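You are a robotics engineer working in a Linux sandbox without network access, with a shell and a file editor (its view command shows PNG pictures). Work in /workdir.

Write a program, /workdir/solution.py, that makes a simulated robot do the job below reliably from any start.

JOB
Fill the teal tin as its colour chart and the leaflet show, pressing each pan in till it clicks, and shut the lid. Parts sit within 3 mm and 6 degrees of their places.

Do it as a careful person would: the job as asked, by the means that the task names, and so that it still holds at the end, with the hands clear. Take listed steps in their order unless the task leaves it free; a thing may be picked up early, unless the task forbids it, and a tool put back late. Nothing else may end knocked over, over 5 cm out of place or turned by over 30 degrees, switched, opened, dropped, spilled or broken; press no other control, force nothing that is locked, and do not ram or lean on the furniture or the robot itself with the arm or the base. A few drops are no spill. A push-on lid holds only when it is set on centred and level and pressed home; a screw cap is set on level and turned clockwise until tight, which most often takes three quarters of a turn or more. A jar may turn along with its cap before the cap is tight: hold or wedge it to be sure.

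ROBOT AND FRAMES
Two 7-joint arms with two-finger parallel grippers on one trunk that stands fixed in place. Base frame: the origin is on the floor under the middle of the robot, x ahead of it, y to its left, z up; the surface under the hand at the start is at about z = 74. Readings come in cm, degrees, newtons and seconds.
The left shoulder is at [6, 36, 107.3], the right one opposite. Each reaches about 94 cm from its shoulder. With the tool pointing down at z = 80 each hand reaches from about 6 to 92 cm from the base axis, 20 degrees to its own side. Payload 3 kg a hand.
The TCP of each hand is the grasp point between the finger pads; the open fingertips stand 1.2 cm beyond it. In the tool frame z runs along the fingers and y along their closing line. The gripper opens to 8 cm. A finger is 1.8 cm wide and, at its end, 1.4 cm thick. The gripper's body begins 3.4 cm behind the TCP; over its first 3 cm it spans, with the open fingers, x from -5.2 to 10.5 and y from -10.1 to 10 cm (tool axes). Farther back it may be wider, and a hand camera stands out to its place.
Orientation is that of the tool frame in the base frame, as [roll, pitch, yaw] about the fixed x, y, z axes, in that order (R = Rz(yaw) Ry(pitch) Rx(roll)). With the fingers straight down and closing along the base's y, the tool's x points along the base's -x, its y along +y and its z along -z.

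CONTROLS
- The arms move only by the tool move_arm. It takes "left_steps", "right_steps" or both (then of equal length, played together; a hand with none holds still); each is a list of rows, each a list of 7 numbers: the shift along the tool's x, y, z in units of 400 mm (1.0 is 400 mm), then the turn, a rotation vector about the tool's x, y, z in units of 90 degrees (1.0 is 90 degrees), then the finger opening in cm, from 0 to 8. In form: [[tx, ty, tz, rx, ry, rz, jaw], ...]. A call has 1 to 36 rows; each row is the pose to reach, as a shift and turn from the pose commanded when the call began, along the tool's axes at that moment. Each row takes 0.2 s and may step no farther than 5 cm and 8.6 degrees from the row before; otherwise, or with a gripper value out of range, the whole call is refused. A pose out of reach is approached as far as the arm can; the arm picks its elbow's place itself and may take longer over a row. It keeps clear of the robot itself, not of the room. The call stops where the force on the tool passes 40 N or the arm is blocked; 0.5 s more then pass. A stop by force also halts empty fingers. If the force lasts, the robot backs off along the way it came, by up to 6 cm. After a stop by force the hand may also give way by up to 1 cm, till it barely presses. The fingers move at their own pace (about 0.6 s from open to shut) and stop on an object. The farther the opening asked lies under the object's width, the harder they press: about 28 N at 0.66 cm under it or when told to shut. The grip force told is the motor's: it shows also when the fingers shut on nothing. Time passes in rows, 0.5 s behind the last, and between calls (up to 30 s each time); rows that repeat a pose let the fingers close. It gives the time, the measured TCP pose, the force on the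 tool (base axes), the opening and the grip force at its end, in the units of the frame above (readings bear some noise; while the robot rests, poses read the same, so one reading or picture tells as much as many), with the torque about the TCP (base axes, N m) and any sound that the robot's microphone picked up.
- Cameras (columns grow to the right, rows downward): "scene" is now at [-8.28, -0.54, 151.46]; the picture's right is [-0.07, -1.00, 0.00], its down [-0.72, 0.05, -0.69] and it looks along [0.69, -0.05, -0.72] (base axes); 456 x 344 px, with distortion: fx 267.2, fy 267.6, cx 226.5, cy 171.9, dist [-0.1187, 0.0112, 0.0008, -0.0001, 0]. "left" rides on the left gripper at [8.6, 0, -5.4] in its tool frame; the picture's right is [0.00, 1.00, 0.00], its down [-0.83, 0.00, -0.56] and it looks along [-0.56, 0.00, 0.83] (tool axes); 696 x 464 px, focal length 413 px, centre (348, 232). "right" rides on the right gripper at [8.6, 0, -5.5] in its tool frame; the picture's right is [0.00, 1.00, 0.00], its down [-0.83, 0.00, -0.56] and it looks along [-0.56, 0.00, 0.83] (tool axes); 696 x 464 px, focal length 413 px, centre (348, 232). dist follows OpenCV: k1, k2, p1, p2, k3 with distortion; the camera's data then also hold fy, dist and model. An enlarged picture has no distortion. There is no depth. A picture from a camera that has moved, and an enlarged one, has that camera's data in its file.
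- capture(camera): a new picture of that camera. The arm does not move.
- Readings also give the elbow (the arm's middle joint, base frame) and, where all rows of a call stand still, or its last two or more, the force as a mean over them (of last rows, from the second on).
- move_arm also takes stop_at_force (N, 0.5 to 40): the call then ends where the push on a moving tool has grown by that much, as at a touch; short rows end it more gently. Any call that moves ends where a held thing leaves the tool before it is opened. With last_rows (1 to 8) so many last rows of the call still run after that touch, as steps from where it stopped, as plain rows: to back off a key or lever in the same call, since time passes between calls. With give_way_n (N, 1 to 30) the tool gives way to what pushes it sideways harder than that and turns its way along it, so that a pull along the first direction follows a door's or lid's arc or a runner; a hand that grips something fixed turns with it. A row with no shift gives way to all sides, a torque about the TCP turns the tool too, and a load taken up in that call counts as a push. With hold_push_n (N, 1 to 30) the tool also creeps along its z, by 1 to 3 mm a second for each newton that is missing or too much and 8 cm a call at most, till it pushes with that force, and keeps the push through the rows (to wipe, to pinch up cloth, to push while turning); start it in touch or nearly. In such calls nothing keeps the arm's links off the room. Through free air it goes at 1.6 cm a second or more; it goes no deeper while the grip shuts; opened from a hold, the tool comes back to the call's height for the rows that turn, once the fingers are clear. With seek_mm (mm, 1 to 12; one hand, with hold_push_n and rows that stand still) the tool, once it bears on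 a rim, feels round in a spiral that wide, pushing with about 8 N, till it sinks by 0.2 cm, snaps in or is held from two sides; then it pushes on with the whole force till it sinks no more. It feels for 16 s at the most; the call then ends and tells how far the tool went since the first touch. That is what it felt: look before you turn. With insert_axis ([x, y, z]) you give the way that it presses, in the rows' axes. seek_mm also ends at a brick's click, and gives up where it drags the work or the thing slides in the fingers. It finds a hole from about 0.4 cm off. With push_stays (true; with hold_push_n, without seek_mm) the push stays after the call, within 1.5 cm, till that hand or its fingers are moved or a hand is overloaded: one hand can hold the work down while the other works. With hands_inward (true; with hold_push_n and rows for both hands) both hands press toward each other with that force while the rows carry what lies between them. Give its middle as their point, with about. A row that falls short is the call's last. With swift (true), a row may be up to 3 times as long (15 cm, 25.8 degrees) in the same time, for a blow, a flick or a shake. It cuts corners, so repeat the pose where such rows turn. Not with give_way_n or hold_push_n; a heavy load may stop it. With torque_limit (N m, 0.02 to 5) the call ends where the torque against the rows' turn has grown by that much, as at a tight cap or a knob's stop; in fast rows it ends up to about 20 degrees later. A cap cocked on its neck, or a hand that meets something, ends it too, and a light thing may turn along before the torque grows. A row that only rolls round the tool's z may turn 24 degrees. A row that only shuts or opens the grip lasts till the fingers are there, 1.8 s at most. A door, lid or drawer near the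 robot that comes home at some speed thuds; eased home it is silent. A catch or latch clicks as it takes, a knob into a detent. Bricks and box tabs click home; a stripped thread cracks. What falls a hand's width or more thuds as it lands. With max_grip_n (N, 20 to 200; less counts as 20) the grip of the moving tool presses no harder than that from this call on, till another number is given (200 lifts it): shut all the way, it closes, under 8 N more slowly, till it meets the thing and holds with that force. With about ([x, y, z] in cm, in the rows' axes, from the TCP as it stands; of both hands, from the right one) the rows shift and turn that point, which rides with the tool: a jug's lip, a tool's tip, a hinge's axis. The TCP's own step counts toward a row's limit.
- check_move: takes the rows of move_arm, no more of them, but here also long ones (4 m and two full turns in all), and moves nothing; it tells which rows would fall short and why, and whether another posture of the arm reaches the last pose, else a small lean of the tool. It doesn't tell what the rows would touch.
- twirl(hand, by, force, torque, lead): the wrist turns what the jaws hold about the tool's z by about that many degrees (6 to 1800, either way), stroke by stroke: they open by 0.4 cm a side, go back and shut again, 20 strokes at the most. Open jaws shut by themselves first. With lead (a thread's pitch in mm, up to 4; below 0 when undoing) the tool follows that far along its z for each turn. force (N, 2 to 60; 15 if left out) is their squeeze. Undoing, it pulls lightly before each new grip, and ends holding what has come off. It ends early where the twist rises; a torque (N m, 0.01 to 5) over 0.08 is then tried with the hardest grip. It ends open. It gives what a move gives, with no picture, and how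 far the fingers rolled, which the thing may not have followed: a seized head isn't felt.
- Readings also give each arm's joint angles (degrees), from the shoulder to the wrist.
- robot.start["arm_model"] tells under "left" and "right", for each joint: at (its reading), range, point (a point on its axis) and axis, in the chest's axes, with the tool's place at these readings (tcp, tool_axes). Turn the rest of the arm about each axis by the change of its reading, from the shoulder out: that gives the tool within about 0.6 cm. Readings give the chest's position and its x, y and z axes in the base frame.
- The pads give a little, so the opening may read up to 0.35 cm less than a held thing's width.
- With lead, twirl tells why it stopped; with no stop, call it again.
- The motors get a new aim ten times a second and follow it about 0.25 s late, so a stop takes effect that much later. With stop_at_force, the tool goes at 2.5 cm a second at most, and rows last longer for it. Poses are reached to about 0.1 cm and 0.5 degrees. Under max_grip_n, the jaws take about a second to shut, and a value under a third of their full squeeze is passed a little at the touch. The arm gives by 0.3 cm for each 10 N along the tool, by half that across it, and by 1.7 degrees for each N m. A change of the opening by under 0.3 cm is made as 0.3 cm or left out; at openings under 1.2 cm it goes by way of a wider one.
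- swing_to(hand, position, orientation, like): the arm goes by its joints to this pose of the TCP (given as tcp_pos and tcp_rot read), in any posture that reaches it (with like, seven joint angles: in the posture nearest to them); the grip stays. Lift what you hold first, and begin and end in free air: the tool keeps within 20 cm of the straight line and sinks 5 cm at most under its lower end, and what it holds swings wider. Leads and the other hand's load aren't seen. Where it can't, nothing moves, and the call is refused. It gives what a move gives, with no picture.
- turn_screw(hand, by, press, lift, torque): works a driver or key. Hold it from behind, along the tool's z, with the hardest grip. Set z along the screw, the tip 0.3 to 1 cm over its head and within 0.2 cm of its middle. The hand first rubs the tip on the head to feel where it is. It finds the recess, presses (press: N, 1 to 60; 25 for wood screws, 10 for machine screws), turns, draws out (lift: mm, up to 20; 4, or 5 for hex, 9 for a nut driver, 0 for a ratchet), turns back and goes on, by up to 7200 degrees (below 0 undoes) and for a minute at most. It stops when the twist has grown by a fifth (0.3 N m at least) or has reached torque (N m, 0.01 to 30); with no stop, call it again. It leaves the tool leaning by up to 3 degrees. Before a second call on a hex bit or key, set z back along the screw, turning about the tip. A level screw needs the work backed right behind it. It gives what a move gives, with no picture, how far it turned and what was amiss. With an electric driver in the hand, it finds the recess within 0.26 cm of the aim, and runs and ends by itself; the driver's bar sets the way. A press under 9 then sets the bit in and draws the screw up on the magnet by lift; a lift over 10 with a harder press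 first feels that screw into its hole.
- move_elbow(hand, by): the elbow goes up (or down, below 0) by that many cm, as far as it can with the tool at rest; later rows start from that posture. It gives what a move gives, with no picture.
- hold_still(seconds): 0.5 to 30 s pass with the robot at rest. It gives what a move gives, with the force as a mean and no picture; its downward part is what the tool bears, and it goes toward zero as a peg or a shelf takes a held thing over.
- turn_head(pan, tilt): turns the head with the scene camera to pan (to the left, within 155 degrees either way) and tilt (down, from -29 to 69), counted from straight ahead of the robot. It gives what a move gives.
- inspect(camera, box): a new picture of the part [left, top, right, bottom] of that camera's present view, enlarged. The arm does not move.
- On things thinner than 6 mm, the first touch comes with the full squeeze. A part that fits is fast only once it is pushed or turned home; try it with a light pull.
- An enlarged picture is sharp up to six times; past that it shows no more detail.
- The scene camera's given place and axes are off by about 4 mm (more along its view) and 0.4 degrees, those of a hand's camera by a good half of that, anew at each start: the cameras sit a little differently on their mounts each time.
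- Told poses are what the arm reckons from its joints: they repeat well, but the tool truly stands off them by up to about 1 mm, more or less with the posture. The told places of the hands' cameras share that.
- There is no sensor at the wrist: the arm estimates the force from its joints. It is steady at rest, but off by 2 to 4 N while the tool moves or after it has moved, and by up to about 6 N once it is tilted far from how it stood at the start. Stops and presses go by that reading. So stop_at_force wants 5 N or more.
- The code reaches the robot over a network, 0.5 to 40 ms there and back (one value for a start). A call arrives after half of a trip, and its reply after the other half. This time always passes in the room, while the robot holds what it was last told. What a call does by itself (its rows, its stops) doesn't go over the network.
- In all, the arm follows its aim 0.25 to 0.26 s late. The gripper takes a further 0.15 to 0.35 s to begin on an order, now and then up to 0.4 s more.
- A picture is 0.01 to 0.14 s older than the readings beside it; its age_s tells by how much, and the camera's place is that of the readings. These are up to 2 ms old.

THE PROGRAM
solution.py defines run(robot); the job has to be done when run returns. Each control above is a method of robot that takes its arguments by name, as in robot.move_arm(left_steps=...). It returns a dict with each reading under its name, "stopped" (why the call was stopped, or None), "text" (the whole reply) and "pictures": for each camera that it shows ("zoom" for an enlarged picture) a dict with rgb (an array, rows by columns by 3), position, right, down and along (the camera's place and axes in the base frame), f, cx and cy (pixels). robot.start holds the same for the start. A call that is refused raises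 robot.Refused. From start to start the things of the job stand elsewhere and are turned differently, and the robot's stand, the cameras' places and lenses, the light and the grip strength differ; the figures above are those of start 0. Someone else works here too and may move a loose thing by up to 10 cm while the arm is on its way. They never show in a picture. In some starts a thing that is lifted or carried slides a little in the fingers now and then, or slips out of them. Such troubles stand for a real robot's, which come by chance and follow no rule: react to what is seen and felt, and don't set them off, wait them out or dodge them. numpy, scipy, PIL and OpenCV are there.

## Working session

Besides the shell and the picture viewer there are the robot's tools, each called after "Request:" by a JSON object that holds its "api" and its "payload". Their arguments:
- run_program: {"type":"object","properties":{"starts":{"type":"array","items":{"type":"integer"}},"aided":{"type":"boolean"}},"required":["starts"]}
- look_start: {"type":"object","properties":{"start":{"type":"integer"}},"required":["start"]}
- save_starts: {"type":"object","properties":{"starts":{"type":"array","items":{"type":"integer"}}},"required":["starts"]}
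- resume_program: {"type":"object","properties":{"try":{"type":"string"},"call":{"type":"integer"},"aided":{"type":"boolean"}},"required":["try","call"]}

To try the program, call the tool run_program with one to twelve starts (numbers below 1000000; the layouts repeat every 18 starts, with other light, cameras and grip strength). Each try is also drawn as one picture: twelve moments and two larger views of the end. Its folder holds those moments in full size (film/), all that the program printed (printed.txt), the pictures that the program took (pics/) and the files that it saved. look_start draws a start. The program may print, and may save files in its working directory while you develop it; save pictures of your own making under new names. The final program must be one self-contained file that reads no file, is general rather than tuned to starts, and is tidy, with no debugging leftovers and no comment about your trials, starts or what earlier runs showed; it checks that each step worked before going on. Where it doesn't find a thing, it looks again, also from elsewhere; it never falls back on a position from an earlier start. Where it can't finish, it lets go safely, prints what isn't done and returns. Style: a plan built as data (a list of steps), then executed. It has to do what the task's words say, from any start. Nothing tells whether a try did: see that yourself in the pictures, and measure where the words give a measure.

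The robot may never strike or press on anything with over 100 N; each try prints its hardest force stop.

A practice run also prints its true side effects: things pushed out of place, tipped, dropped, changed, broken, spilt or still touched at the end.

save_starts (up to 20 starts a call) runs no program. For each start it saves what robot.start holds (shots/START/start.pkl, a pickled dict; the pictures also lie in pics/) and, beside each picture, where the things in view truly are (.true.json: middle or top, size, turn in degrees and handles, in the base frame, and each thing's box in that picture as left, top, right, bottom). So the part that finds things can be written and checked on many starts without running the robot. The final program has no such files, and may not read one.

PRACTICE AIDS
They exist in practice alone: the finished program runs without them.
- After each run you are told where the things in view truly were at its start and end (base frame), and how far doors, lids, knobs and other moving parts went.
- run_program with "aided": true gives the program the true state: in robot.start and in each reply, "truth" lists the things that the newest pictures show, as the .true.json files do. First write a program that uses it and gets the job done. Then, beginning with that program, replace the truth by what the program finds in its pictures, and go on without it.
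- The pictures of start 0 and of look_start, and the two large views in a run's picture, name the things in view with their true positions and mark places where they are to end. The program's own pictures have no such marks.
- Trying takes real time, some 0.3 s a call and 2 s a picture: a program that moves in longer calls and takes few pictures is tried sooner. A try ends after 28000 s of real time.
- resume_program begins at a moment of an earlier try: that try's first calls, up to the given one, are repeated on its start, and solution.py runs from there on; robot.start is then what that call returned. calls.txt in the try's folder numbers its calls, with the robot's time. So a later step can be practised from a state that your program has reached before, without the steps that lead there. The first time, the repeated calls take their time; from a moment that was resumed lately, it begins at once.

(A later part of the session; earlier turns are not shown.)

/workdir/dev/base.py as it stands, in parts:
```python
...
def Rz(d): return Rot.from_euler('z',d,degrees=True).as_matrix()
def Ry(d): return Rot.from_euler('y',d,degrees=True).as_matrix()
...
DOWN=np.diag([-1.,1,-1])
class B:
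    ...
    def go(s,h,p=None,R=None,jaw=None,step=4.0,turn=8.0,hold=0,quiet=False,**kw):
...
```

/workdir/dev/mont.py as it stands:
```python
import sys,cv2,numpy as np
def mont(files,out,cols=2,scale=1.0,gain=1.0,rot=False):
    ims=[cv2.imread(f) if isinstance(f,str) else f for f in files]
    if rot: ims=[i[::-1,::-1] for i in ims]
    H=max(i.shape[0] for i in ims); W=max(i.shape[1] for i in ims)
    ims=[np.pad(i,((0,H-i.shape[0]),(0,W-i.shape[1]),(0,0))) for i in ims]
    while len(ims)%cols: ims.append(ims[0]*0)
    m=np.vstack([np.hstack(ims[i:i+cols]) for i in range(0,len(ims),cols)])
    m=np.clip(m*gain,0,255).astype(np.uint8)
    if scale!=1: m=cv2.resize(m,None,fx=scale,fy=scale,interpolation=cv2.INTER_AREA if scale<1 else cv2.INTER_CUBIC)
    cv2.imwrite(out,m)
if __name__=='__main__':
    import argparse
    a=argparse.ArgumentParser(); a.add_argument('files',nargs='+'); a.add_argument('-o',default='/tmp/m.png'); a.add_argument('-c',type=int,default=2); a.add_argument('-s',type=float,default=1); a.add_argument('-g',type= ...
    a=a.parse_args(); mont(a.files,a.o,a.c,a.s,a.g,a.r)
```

View /tmp/m.png

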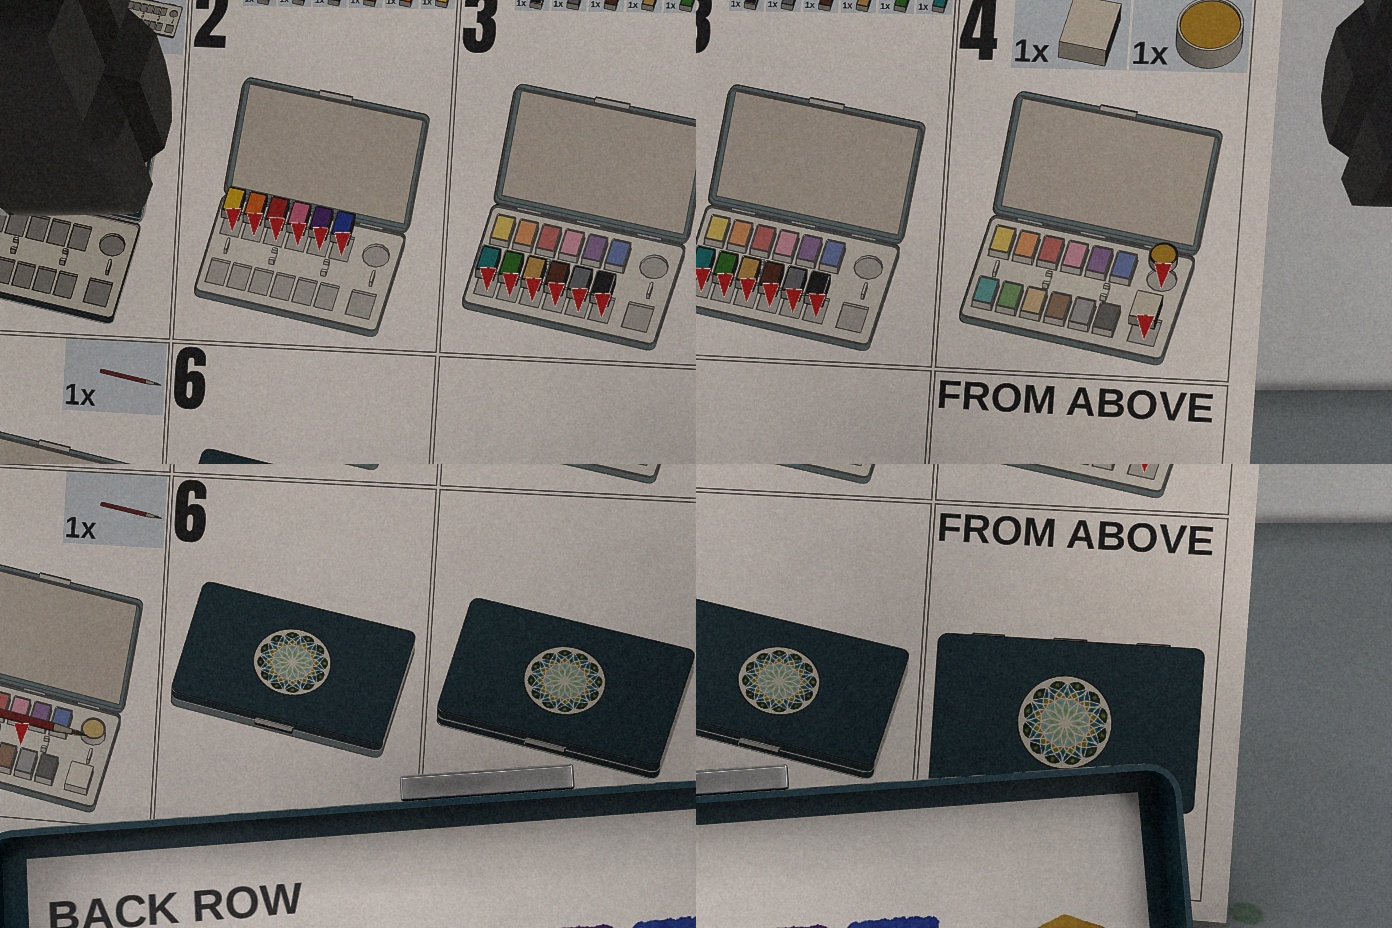

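View /tmp/m2.png

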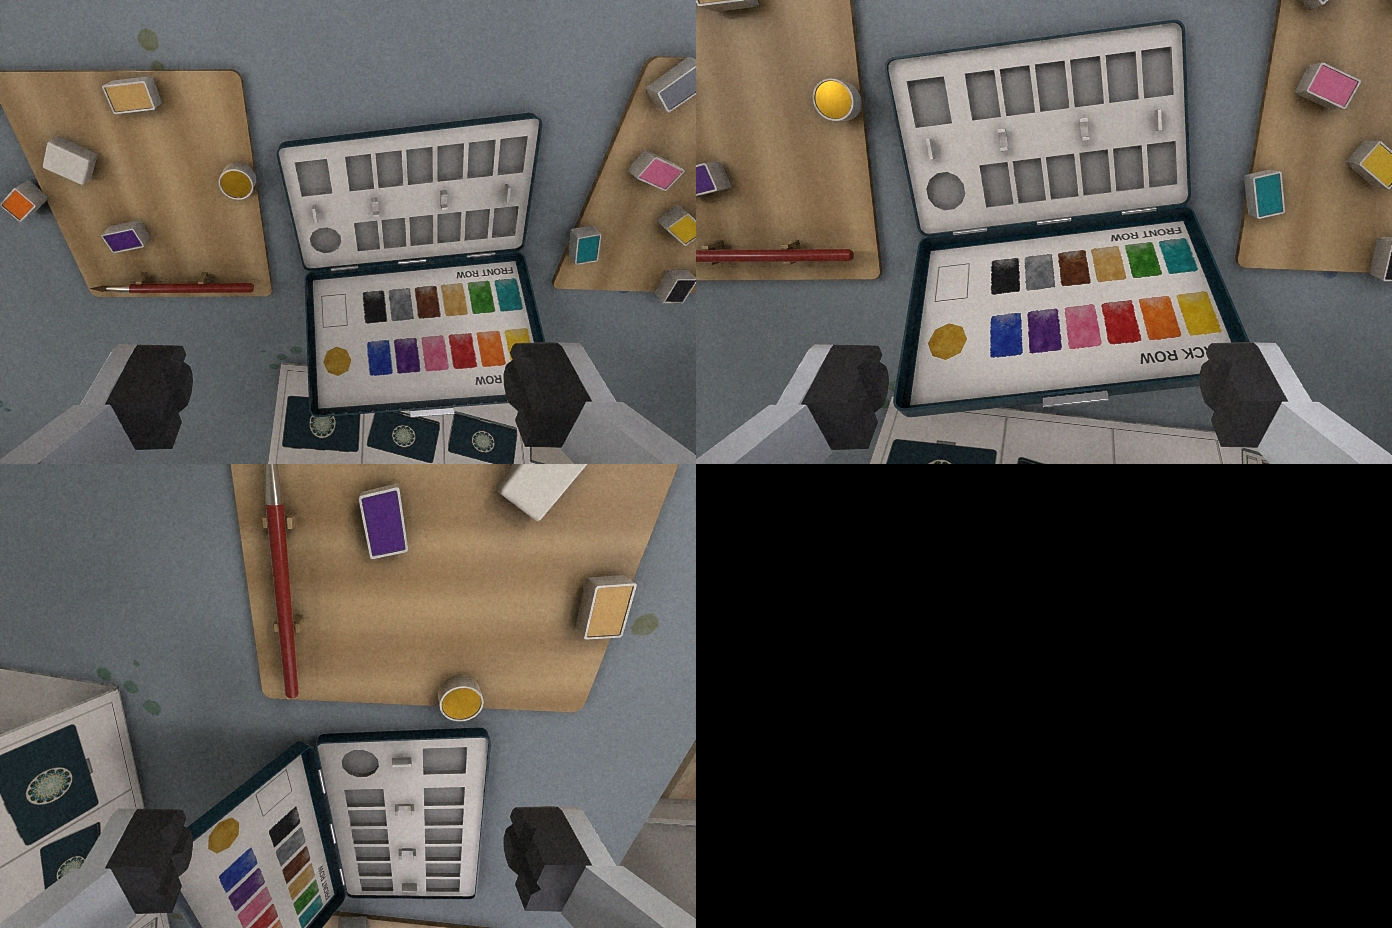

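```bash
cd /workdir; cat >> dev/base.py <<'E'
CAMP=np.array([8.6,0,-5.45]); CAMA=np.array([-0.5615,0,0.8275])
def proj(pic,P):
    d=np.asarray(P,float)-pic['position']; z=d@pic['along']
    return np.stack([pic['cx']+pic['f']*(d@pic['right'])/z, pic['cy']+pic['f']*(d@pic['down'])/z],-1)
def lookpose(target,R,dist):
    return np.array(target,float)-R@(CAMA*dist+CAMP)
def zoom(robot,cam,pic,P,w):
    u,v=proj(pic,P); h=w*2/3
    u=min(max(u,w/2),696-w/2); v=min(max(v,h/2),464-h/2)
    return robot.inspect(camera=cam,box=[float(u-w/2),float(v-h/2),float(u+w/2),float(v+h/2)])['pictures']['zoom']
E
cat > /tmp/e.py <<'E'
def run(robot):
    b=B(robot); out=[]
    C=np.array([66.1,-6.3,75.6]); yaw=7
    def shot(h,tg,R,dist,zs,tag):
        b.go(h,lookpose(tg,R,dist),R,hold=2)
        pic=robot.capture(camera=h)['pictures'][h]; out.append((tag,h,b.last,pic))
        for P,w in zs: out.append((tag+'z',h,b.last,zoom(robot,h,pic,P,w)))
    T=lambda a,c,z=0: C+Rz(yaw)@np.array([a,c,z])
    quad=[(T(-3.5,y),200) for y in (-7,0,7)]+[(T(3.5,y),200) for y in (-7,0,7)]
    shot('right',C,Rz(yaw)@DOWN,26,quad,'a')
    shot('right',C,Rz(yaw)@Ry(25)@DOWN,30,quad,'b')
    b.go('right',[60,-20,102],DOWN)
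    shot('right',C,Rz(yaw+90)@Ry(-5)@DOWN,36,quad+[(T(12,-11,10),200)],'c')
    shot('right',T(4,-11,4),Rz(yaw+90)@Ry(-45)@DOWN,36,[(T(6,-11,0),116),(T(-6,-11,0),116),(T(12,-11,11),116),(T(0,0,0),116)],'d')
    b.go('right',[55,-30,102],DOWN)
    shot('right',T(0,0,0),Rz(yaw)@Ry(-35)@DOWN,30,[(T(0,y,0),116) for y in (-9,-3.5,3.5,9)],'e')
    Bc=np.array([75.6,-30.5,76.2])
    b.go('right',[55,-30,100],DOWN)
    shot('right',Bc,DOWN,22,[(Bc+[0,y,0],160) for y in (-6,0,6)],'f')
    shot('right',Bc,Ry(-35)@DOWN,25,[(Bc+[0,y,0],160) for y in (-6,0,6)],'g')
    shot('right',[69.5,-33.7,75.4],DOWN,18,[([69.5,-33.7,75.4],140)],'h')
    shot('right',[63.5,-21.9,75.4],DOWN,18,[([63.5,-21.9,75.4],140)],'i')
    shot('right',[63.5,-39,75.4],DOWN,20,[([61.5, -36.1, 75.4],140),([65.7, -42.1, 75.1],140)],'j')
    # look at right gripper from the left camera
    b.go('right',[55,-10,105],DOWN,jaw=3)
    R=Rz(-90)@Ry(-50)@DOWN
    shot('left',[55,-10,110],R,45,[([55,-10,107],116),([55,-10,112],250)],'k')
    b.go('right',[55,-10,105],Rz(90)@DOWN,jaw=3,hold=3)
    shot('left',[55,-10,110],R,45,[([55,-10,107],116),([55,-10,112],250)],'l')
    pickle.dump(out,open('survey.pkl','wb'))
E
cat dev/base.py /tmp/e.py > solution.py
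```

```text
(no output)
```

Request:
{"api": "run_program", "payload": {"starts": [0]}}

```text
start 0: the program ran to its end; ended at 43 s after 70 calls; force stops 0; side effects: none; picture: runs/004_start0/film.png
truly, at the start (base frame, cm): teal tin middle [66.1, -6.3, 74.8], turned -83.0 degrees; white eraser middle [61.5, -36.1, 75.4], turned 149.0 degrees; travel brush middle [75.6, -30.5, 76.2], turned -90.0 degrees; large green pan middle [58.2, 27.8, 75.4], turned -89.0 degrees; large red pan middle [55.9, 24.4, 75.4], turned -93.0 degrees; large grey pan middle [55.4, 13.9, 75.4], turned -136.0 degrees; large blue pan middle [55.5, 20.3, 75.4], turned -72.0 degrees; large yellow pan middle [68.6, 20.0, 75.4], turned 144.0 degrees; large brown pan middle [67.9, 26.3, 75.4], turned 121.0 degrees; large pink pan middle [62.7, 15.1, 75.4], turned -23.0 degrees; large black pan middle [76.4, 23.0, 75.4], turned -91.0 degrees; large teal pan middle [70.9, 11.4, 75.4], turned -77.0 degrees; large purple pan middle [69.5, -33.7, 75.4], turned -167.0 degrees; large beige pan middle [55.9, -29.0, 75.4], turned 6.0 degrees; large orange pan middle [65.7, -42.1, 75.1], turned 37.0 degrees; round gold pan middle [63.5, -21.9, 75.4], turned -114.0 degrees
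truly, at the end (base frame, cm): teal tin middle [66.1, -6.3, 74.8], turned -83.0 degrees; white eraser middle [61.5, -36.1, 75.4], turned 149.0 degrees; travel brush middle [75.6, -30.5, 76.2], turned -90.0 degrees; large green pan middle [58.2, 27.8, 75.4], turned -89.0 degrees; large red pan middle [55.9, 24.4, 75.4], turned -93.0 degrees; large grey pan middle [55.4, 13.9, 75.4], turned -136.0 degrees; large blue pan middle [55.5, 20.3, 75.4], turned -72.0 degrees; large yellow pan middle [68.6, 20.0, 75.4], turned 144.0 degrees; large brown pan middle [67.9, 26.3, 75.4], turned 121.0 degrees; large pink pan middle [62.7, 15.1, 75.4], turned -23.0 degrees; large black pan middle [76.4, 23.0, 75.4], turned -91.0 degrees; large teal pan middle [70.9, 11.4, 75.4], turned -77.0 degrees; large purple pan middle [69.5, -33.7, 75.4], turned -167.0 degrees; large beige pan middle [55.9, -29.0, 75.4], turned 6.0 degrees; large orange pan middle [65.7, -42.1, 75.1], turned 37.0 degrees; round gold pan middle [63.5, -21.9, 75.4], turned -114.0 degrees
e tool's z of: [100.0, -260.0]"]
right aim [ 71.85 -30.5   88.96] at [71.85, -30.48, 88.96] [179.9, -0.2, -180.0] F [-1.2, -3.3, 0.6] T [0.35, 0.08, 0.09] o 7.99 0.1 j [-40.8, 48.2, 54.9, 98.5, -45.5, 58.6, 30.8] t 24.5 (8 rows 0.4s) None ["right joints allow a turn about the tool's z of: [140.0, -250.0]"]
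right aim [ 62.41 -30.5   85.56] at [62.38, -30.5, 85.55] [-179.9, 35.0, -179.8] F [0.2, -1.8, 1.7] T [-0.04, 0.25, 0.17] o 7.99 0.0 j [-43.9, 30.8, 42.6, 127.4, -117.1, 15.1, 101.5] t 26.5 (7 rows 0.4s) None ["right joints allow a turn about the tool's z of: [50.0, -360.0]"]
right aim [ 67.99 -33.7   84.84] at [67.95, -33.67, 84.88] [-179.8, 0.2, -179.8] F [1.4, -0.7, -0.3] T [0.0, 0.31, 0.1] o 7.99 0.0 j [-44.1, 44.1, 50.3, 109.1, -45.4, 49.0, 30.0] t 28.5 (7 rows 0.4s) None ["right joints allow a turn about the tool's z of: [150.0, -250.0]"]
right aim [ 61.99 -21.9   84.84] at [61.96, -21.89, 84.83] [-179.8, 0.2, -179.8] F [2.3, -2.2, 1.7] T [0.21, 0.39, 0.23] o 7.99 0.1 j [-37.5, 39.3, 52.8, 118.6, -45.9, 45.0, 43.9] t 30.2 (6 rows 0.4s) None ["right joints allow a turn about the tool's z of: [140.0, -260.0]"]
right aim [ 60.87 -39.    86.5 ] at [60.79, -39.03, 86.58] [-179.8, 0.2, -179.8] F [1.6, -1.3, 1.6] T [0.14, 0.28, 0.04] o 7.99 0.1 j [-60.1, 34.0, 56.8, 125.1, -43.3, 43.3, 25.9] t 32.2 (7 rows 0.4s) None ["right joints allow a turn about the tool's z of: [110.0, -250.0]"]
right aim [ 55. -10. 105.] at [54.94, -10.03, 104.97] [179.9, 0.0, 180.0] F [1.3, -3.2, -0.8] T [0.32, 0.34, 0.18] o 2.96 0.1 j [-52.1, 18.0, 84.9, 118.3, -20.4, 61.6, 42.5] t 34.5 (9 rows 0.5s) None ["right joints allow a turn about the tool's z of: [80.0, -280.0]"]
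left aim [ 55.    25.06 117.66] at [55.03, 25.12, 117.68] [179.8, 50.0, 90.0] F [2.1, 1.4, -1.3] T [-0.53, -0.13, -0.1] o 7.99 0.1 j [16.0, -11.7, -18.6, 123.2, 48.0, 76.4, -107.7] t 38.0 (15 rows 0.7s) None ["left joints allow a turn about the tool's z of: [100.0, -220.0]"]
right aim [ 55. -10. 105.] at [54.97, -10.03, 105.0] [-180.0, 0.2, -90.1] F [1.9, -3.1, -1.6] T [0.33, 0.37, 0.08] o 2.96 0.0 j [-52.4, 38.9, 92.6, 116.3, -41.4, 71.2, -33.3] t 41.6 (15 rows 0.8s) None ["right joints allow a turn about the tool's z of: [170.0, -190.0]"]
left aim [ 55.    25.06 117.66] at [55.02, 25.11, 117.69] [179.8, 50.0, 90.0] F [1.8, 0.6, -1.2] T [-0.38, -0.07, -0.13] o 7.99 0.1 j [16.0, -11.7, -18.5, 123.2, 48.0, 76.4, -107.7] t 42.7 (3 rows 0.2s) None ["left joints allow a turn about the tool's z of: [100.0, -220.0]"]
```

```bash
cd /workdir; d=$(ls -d runs/* | tail -1); cut -c1-400 $d/printed.txt; ls $d $d/pics | grep -v json | tr '\n' ' '
```

```text
right aim [60.15 -7.03 91.66] at [60.11, -7.01, 91.61] [179.9, 0.2, -173.1] F [-1.3, -0.6, -0.4] T [0.07, -0.01, 0.13] o 7.99 0.0 j [17.9, 22.3, 10.8, 112.9, -5.8, 45.1, 25.2] t 2.2 (8 rows 0.5s) None ["right joints allow a turn about the tool's z of: [100.0, -260.0]"]
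right aim [66.81 -6.21 96.64] at [66.78, -6.19, 96.63] [179.9, -24.7, -172.9] F [2.3, -0.9, -1.2] T [0.17, 0.37, -0.03] o 7.99 0.0 j [17.1, 47.6, 11.5, 60.6, -0.3, 95.8, 19.6] t 4.0 (6 rows 0.4s) None ["right joints allow a turn about the tool's z of: [110.0, -240.0]"]
right aim [ 60. -20. 102.] at [60.02, -19.98, 102.01] [179.8, -0.2, 179.9] F [1.8, -2.0, -0.2] T [0.19, 0.23, 0.03] o 7.99 0.1 j [8.7, 5.8, 7.9, 119.1, -0.7, 55.3, 17.1] t 6.4 (5 rows 0.5s) None ["right joints allow a turn about the tool's z of: [100.0, -220.0]"]
right aim [ 67.77 -19.89  98.84] at [67.74, -19.88, 98.77] [-179.9, 4.9, -83.1] F [1.3, -2.9, 0.4] T [0.27, 0.26, 0.08] o 7.99 0.1 j [-1.1, 20.4, 16.0, 104.8, -0.8, 54.9, -82.5] t 10.6 (15 rows 0.9s) None ["right joints allow a turn about the tool's z of: [210.0, -160.0]"]
right aim [ 74.51 -41.96  88.6 ] at [74.47, -42.0, 88.58] [-179.7, 45.0, -82.8] F [1.0, 0.1, -1.1] T [0.2, 0.11, 0.19] o 7.99 0.0 j [-30.1, 50.1, 21.0, 77.6, 26.7, 74.0, -122.9] t 13.1 (9 rows 0.5s) None ["right joints allow a turn about the tool's z of: [250.0, -120.0]"]
right aim [ 55. -30. 102.] at [54.94, -30.08, 102.01] [-179.8, 0.2, 179.8] F [2.2, -1.7, -2.7] T [0.13, 0.27, 0.03] o 7.99 0.1 j [-10.0, -6.1, 16.7, 133.5, 1.9, 52.2, 5.7] t 16.6 (14 rows 0.7s) None ["right joints allow a turn about the tool's z of: [110.0, -210.0]"]
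right aim [48.37 -8.48 86.74] at [48.41, -8.56, 86.74] [179.9, 34.8, -173.2] F [0.7, -1.5, 1.1] T [-0.04, 0.22, 0.16] o 7.99 0.1 j [-27.1, 21.5, 56.6, 140.7, -108.5, 27.9, 117.4] t 19.9 (9 rows 0.7s) None ["right joints allow a turn about the tool's z of: [10.0, -330.0]"]
right aim [ 55. -30. 100.] at [54.92, -30.0, 100.03] [179.8, -0.2, -180.0] F [1.9, -1.6, 0.7] T [0.0, 0.37, -0.08] o 7.99 0.1 j [-88.8, 28.4, 99.2, 132.7, -33.5, 57.4, 31.5] t 22.4 (7 rows 0.5s) None ["right joints allow a turn about the tool's z of: [100.0, -260.0]"]
right aim [ 71.85 -30.5   88.96] at [71.85, -30.48, 88.96] [179.9, -0.2, -180.0] F [-1.2, -3.3, 0.6] T [0.35, 0.08, 0.09] o 7.99 0.1 j [-40.8, 48.2, 54.9, 98.5, -45.5, 58.6, 30.8] t 24.5 (8 rows 0.4s) None ["right joints allow a turn about the tool's z of: [140.0, -250.0]"]
right aim [ 62.41 -30.5   85.56] at [62.38, -30.5, 85.55] [-179.9, 35.0, -179.8] F [0.2, -1.8, 1.7] T [-0.04, 0.25, 0.17] o 7.99 0.0 j [-43.9, 30.8, 42.6, 127.4, -117.1, 15.1, 101.5] t 26.5 (7 rows 0.4s) None ["right joints allow a turn about the tool's z of: [50.0, -360.0]"]
right aim [ 67.99 -33.7   84.84] at [67.95, -33.67, 84.88] [-179.8, 0.2, -179.8] F [1.4, -0.7, -0.3] T [0.0, 0.31, 0.1] o 7.99 0.0 j [-44.1, 44.1, 50.3, 109.1, -45.4, 49.0, 30.0] t 28.5 (7 rows 0.4s) None ["right joints allow a turn about the tool's z of: [150.0, -250.0]"]
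right aim [ 61.99 -21.9   84.84] at [61.96, -21.89, 84.83] [-179.8, 0.2, -179.8] F [2.3, -2.2, 1.7] T [0.21, 0.39, 0.23] o 7.99 0.1 j [-37.5, 39.3, 52.8, 118.6, -45.9, 45.0, 43.9] t 30.2 (6 rows 0.4s) None ["right joints allow a turn about the tool's z of: [140.0, -260.0]"]
right aim [ 60.87 -39.    86.5 ] at [60.79, -39.03, 86.58] [-179.8, 0.2, -179.8] F [1.6, -1.3, 1.6] T [0.14, 0.28, 0.04] o 7.99 0.1 j [-60.1, 34.0, 56.8, 125.1, -43.3, 43.3, 25.9] t 32.2 (7 rows 0.4s) None ["right joints allow a turn about the tool's z of: [110.0, -250.0]"]
right aim [ 55. -10. 105.] at [54.94, -10.03, 104.97] [179.9, 0.0, 180.0] F [1.3, -3.2, -0.8] T [0.32, 0.34, 0.18] o 2.96 0.1 j [-52.1, 18.0, 84.9, 118.3, -20.4, 61.6, 42.5] t 34.5 (9 rows 0.5s) None ["right joints allow a turn about the tool's z of: [80.0, -280.0]"]
left aim [ 55.    25.06 117.66] at [55.03, 25.12, 117.68] [179.8, 50.0, 90.0] F [2.1, 1.4, -1.3] T [-0.53, -0.13, -0.1] o 7.99 0.1 j [16.0, -11.7, -18.6, 123.2, 48.0, 76.4, -107.7] t 38.0 (15 rows 0.7s) None ["left joints allow a turn about the tool's z of: [100.0, -220.0]"]
right aim [ 55. -10. 105.] at [54.97, -10.03, 105.0] [-180.0, 0.2, -90.1] F [1.9, -3.1, -1.6] T [0.33, 0.37, 0.08] o 2.96 0.0 j [-52.4, 38.9, 92.6, 116.3, -41.4, 71.2, -33.3] t 41.6 (15 rows 0.8s) None ["right joints allow a turn about the tool's z of: [170.0, -190.0]"]
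left aim [ 55.    25.06 117.66] at [55.02, 25.11, 117.69] [179.8, 50.0, 90.0] F [1.8, 0.6, -1.2] T [-0.38, -0.07, -0.13] o 7.99 0.1 j [16.0, -11.7, -18.5, 123.2, 48.0, 76.4, -107.7] t 42.7 (3 rows 0.2s) None ["left joints allow a turn about the tool's z of: [100.0, -220.0]"]
runs/004_start0: calls.txt film film.png pics printed.txt solution.py survey.pkl  runs/004_start0/pics: 000_left.png 000_right.png 000_scene.png 002_right.png 003_zoom.png 004_zoom.png 005_zoom.png 006_zoom.png 007_zoom.png 008_zoom.png 010_right.png 011_zoom.png 012_zoom.png 013_zoom.png 014_zoom.png 015_zoom.png 016_zoom.png 020_right.png 021_zoom.png 022_zoom.png 023_zoom.png 024_zoom.png 025_zoom.png 026_zoom.png 027_zoom.png 030_right.png 031_zoom.png 032_zoom.png 033_zoom.png 034_zoom.png 038_right.png 039_zoom.png 040_zoom.png 041_zoom.png 042_zoom.png 045_right.png 046_zoom.png 047_zoom.png 048_zoom.png 051_right.png 052_zoom.png 053_zoom.png 054_zoom.png 056_right.png 057_zoom.png 059_right.png 060_zoom.png 063_right.png 064_zoom.png 065_zoom.png 069_left.png 070_zoom.png 071_zoom.png 074_left.png 075_zoom.png 076_zoom.png 
```

```bash
cd /workdir/runs/004_start0/pics; M="python3 /workdir/dev/mont.py"; $M 002_right.png 010_right.png 020_right.png 030_right.png 038_right.png 045_right.png -r -o /tmp/m1.png; $M 031_zoom.png 032_zoom.png 033_zoom.png 034_zoom.png 039_zoom.png 040_zoom.png -r -o /tmp/m2.png;  $M 069_left.png 070_zoom.png 071_zoom.png 074_left.png 075_zoom.png 076_zoom.png -r -o /tmp/m3.png; $M 052_zoom.png 053_zoom.png 057_zoom.png 060_zoom.png 064_zoom.png 065_zoom.png -r -o /tmp/m4.png
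```

```text
(no output)
```

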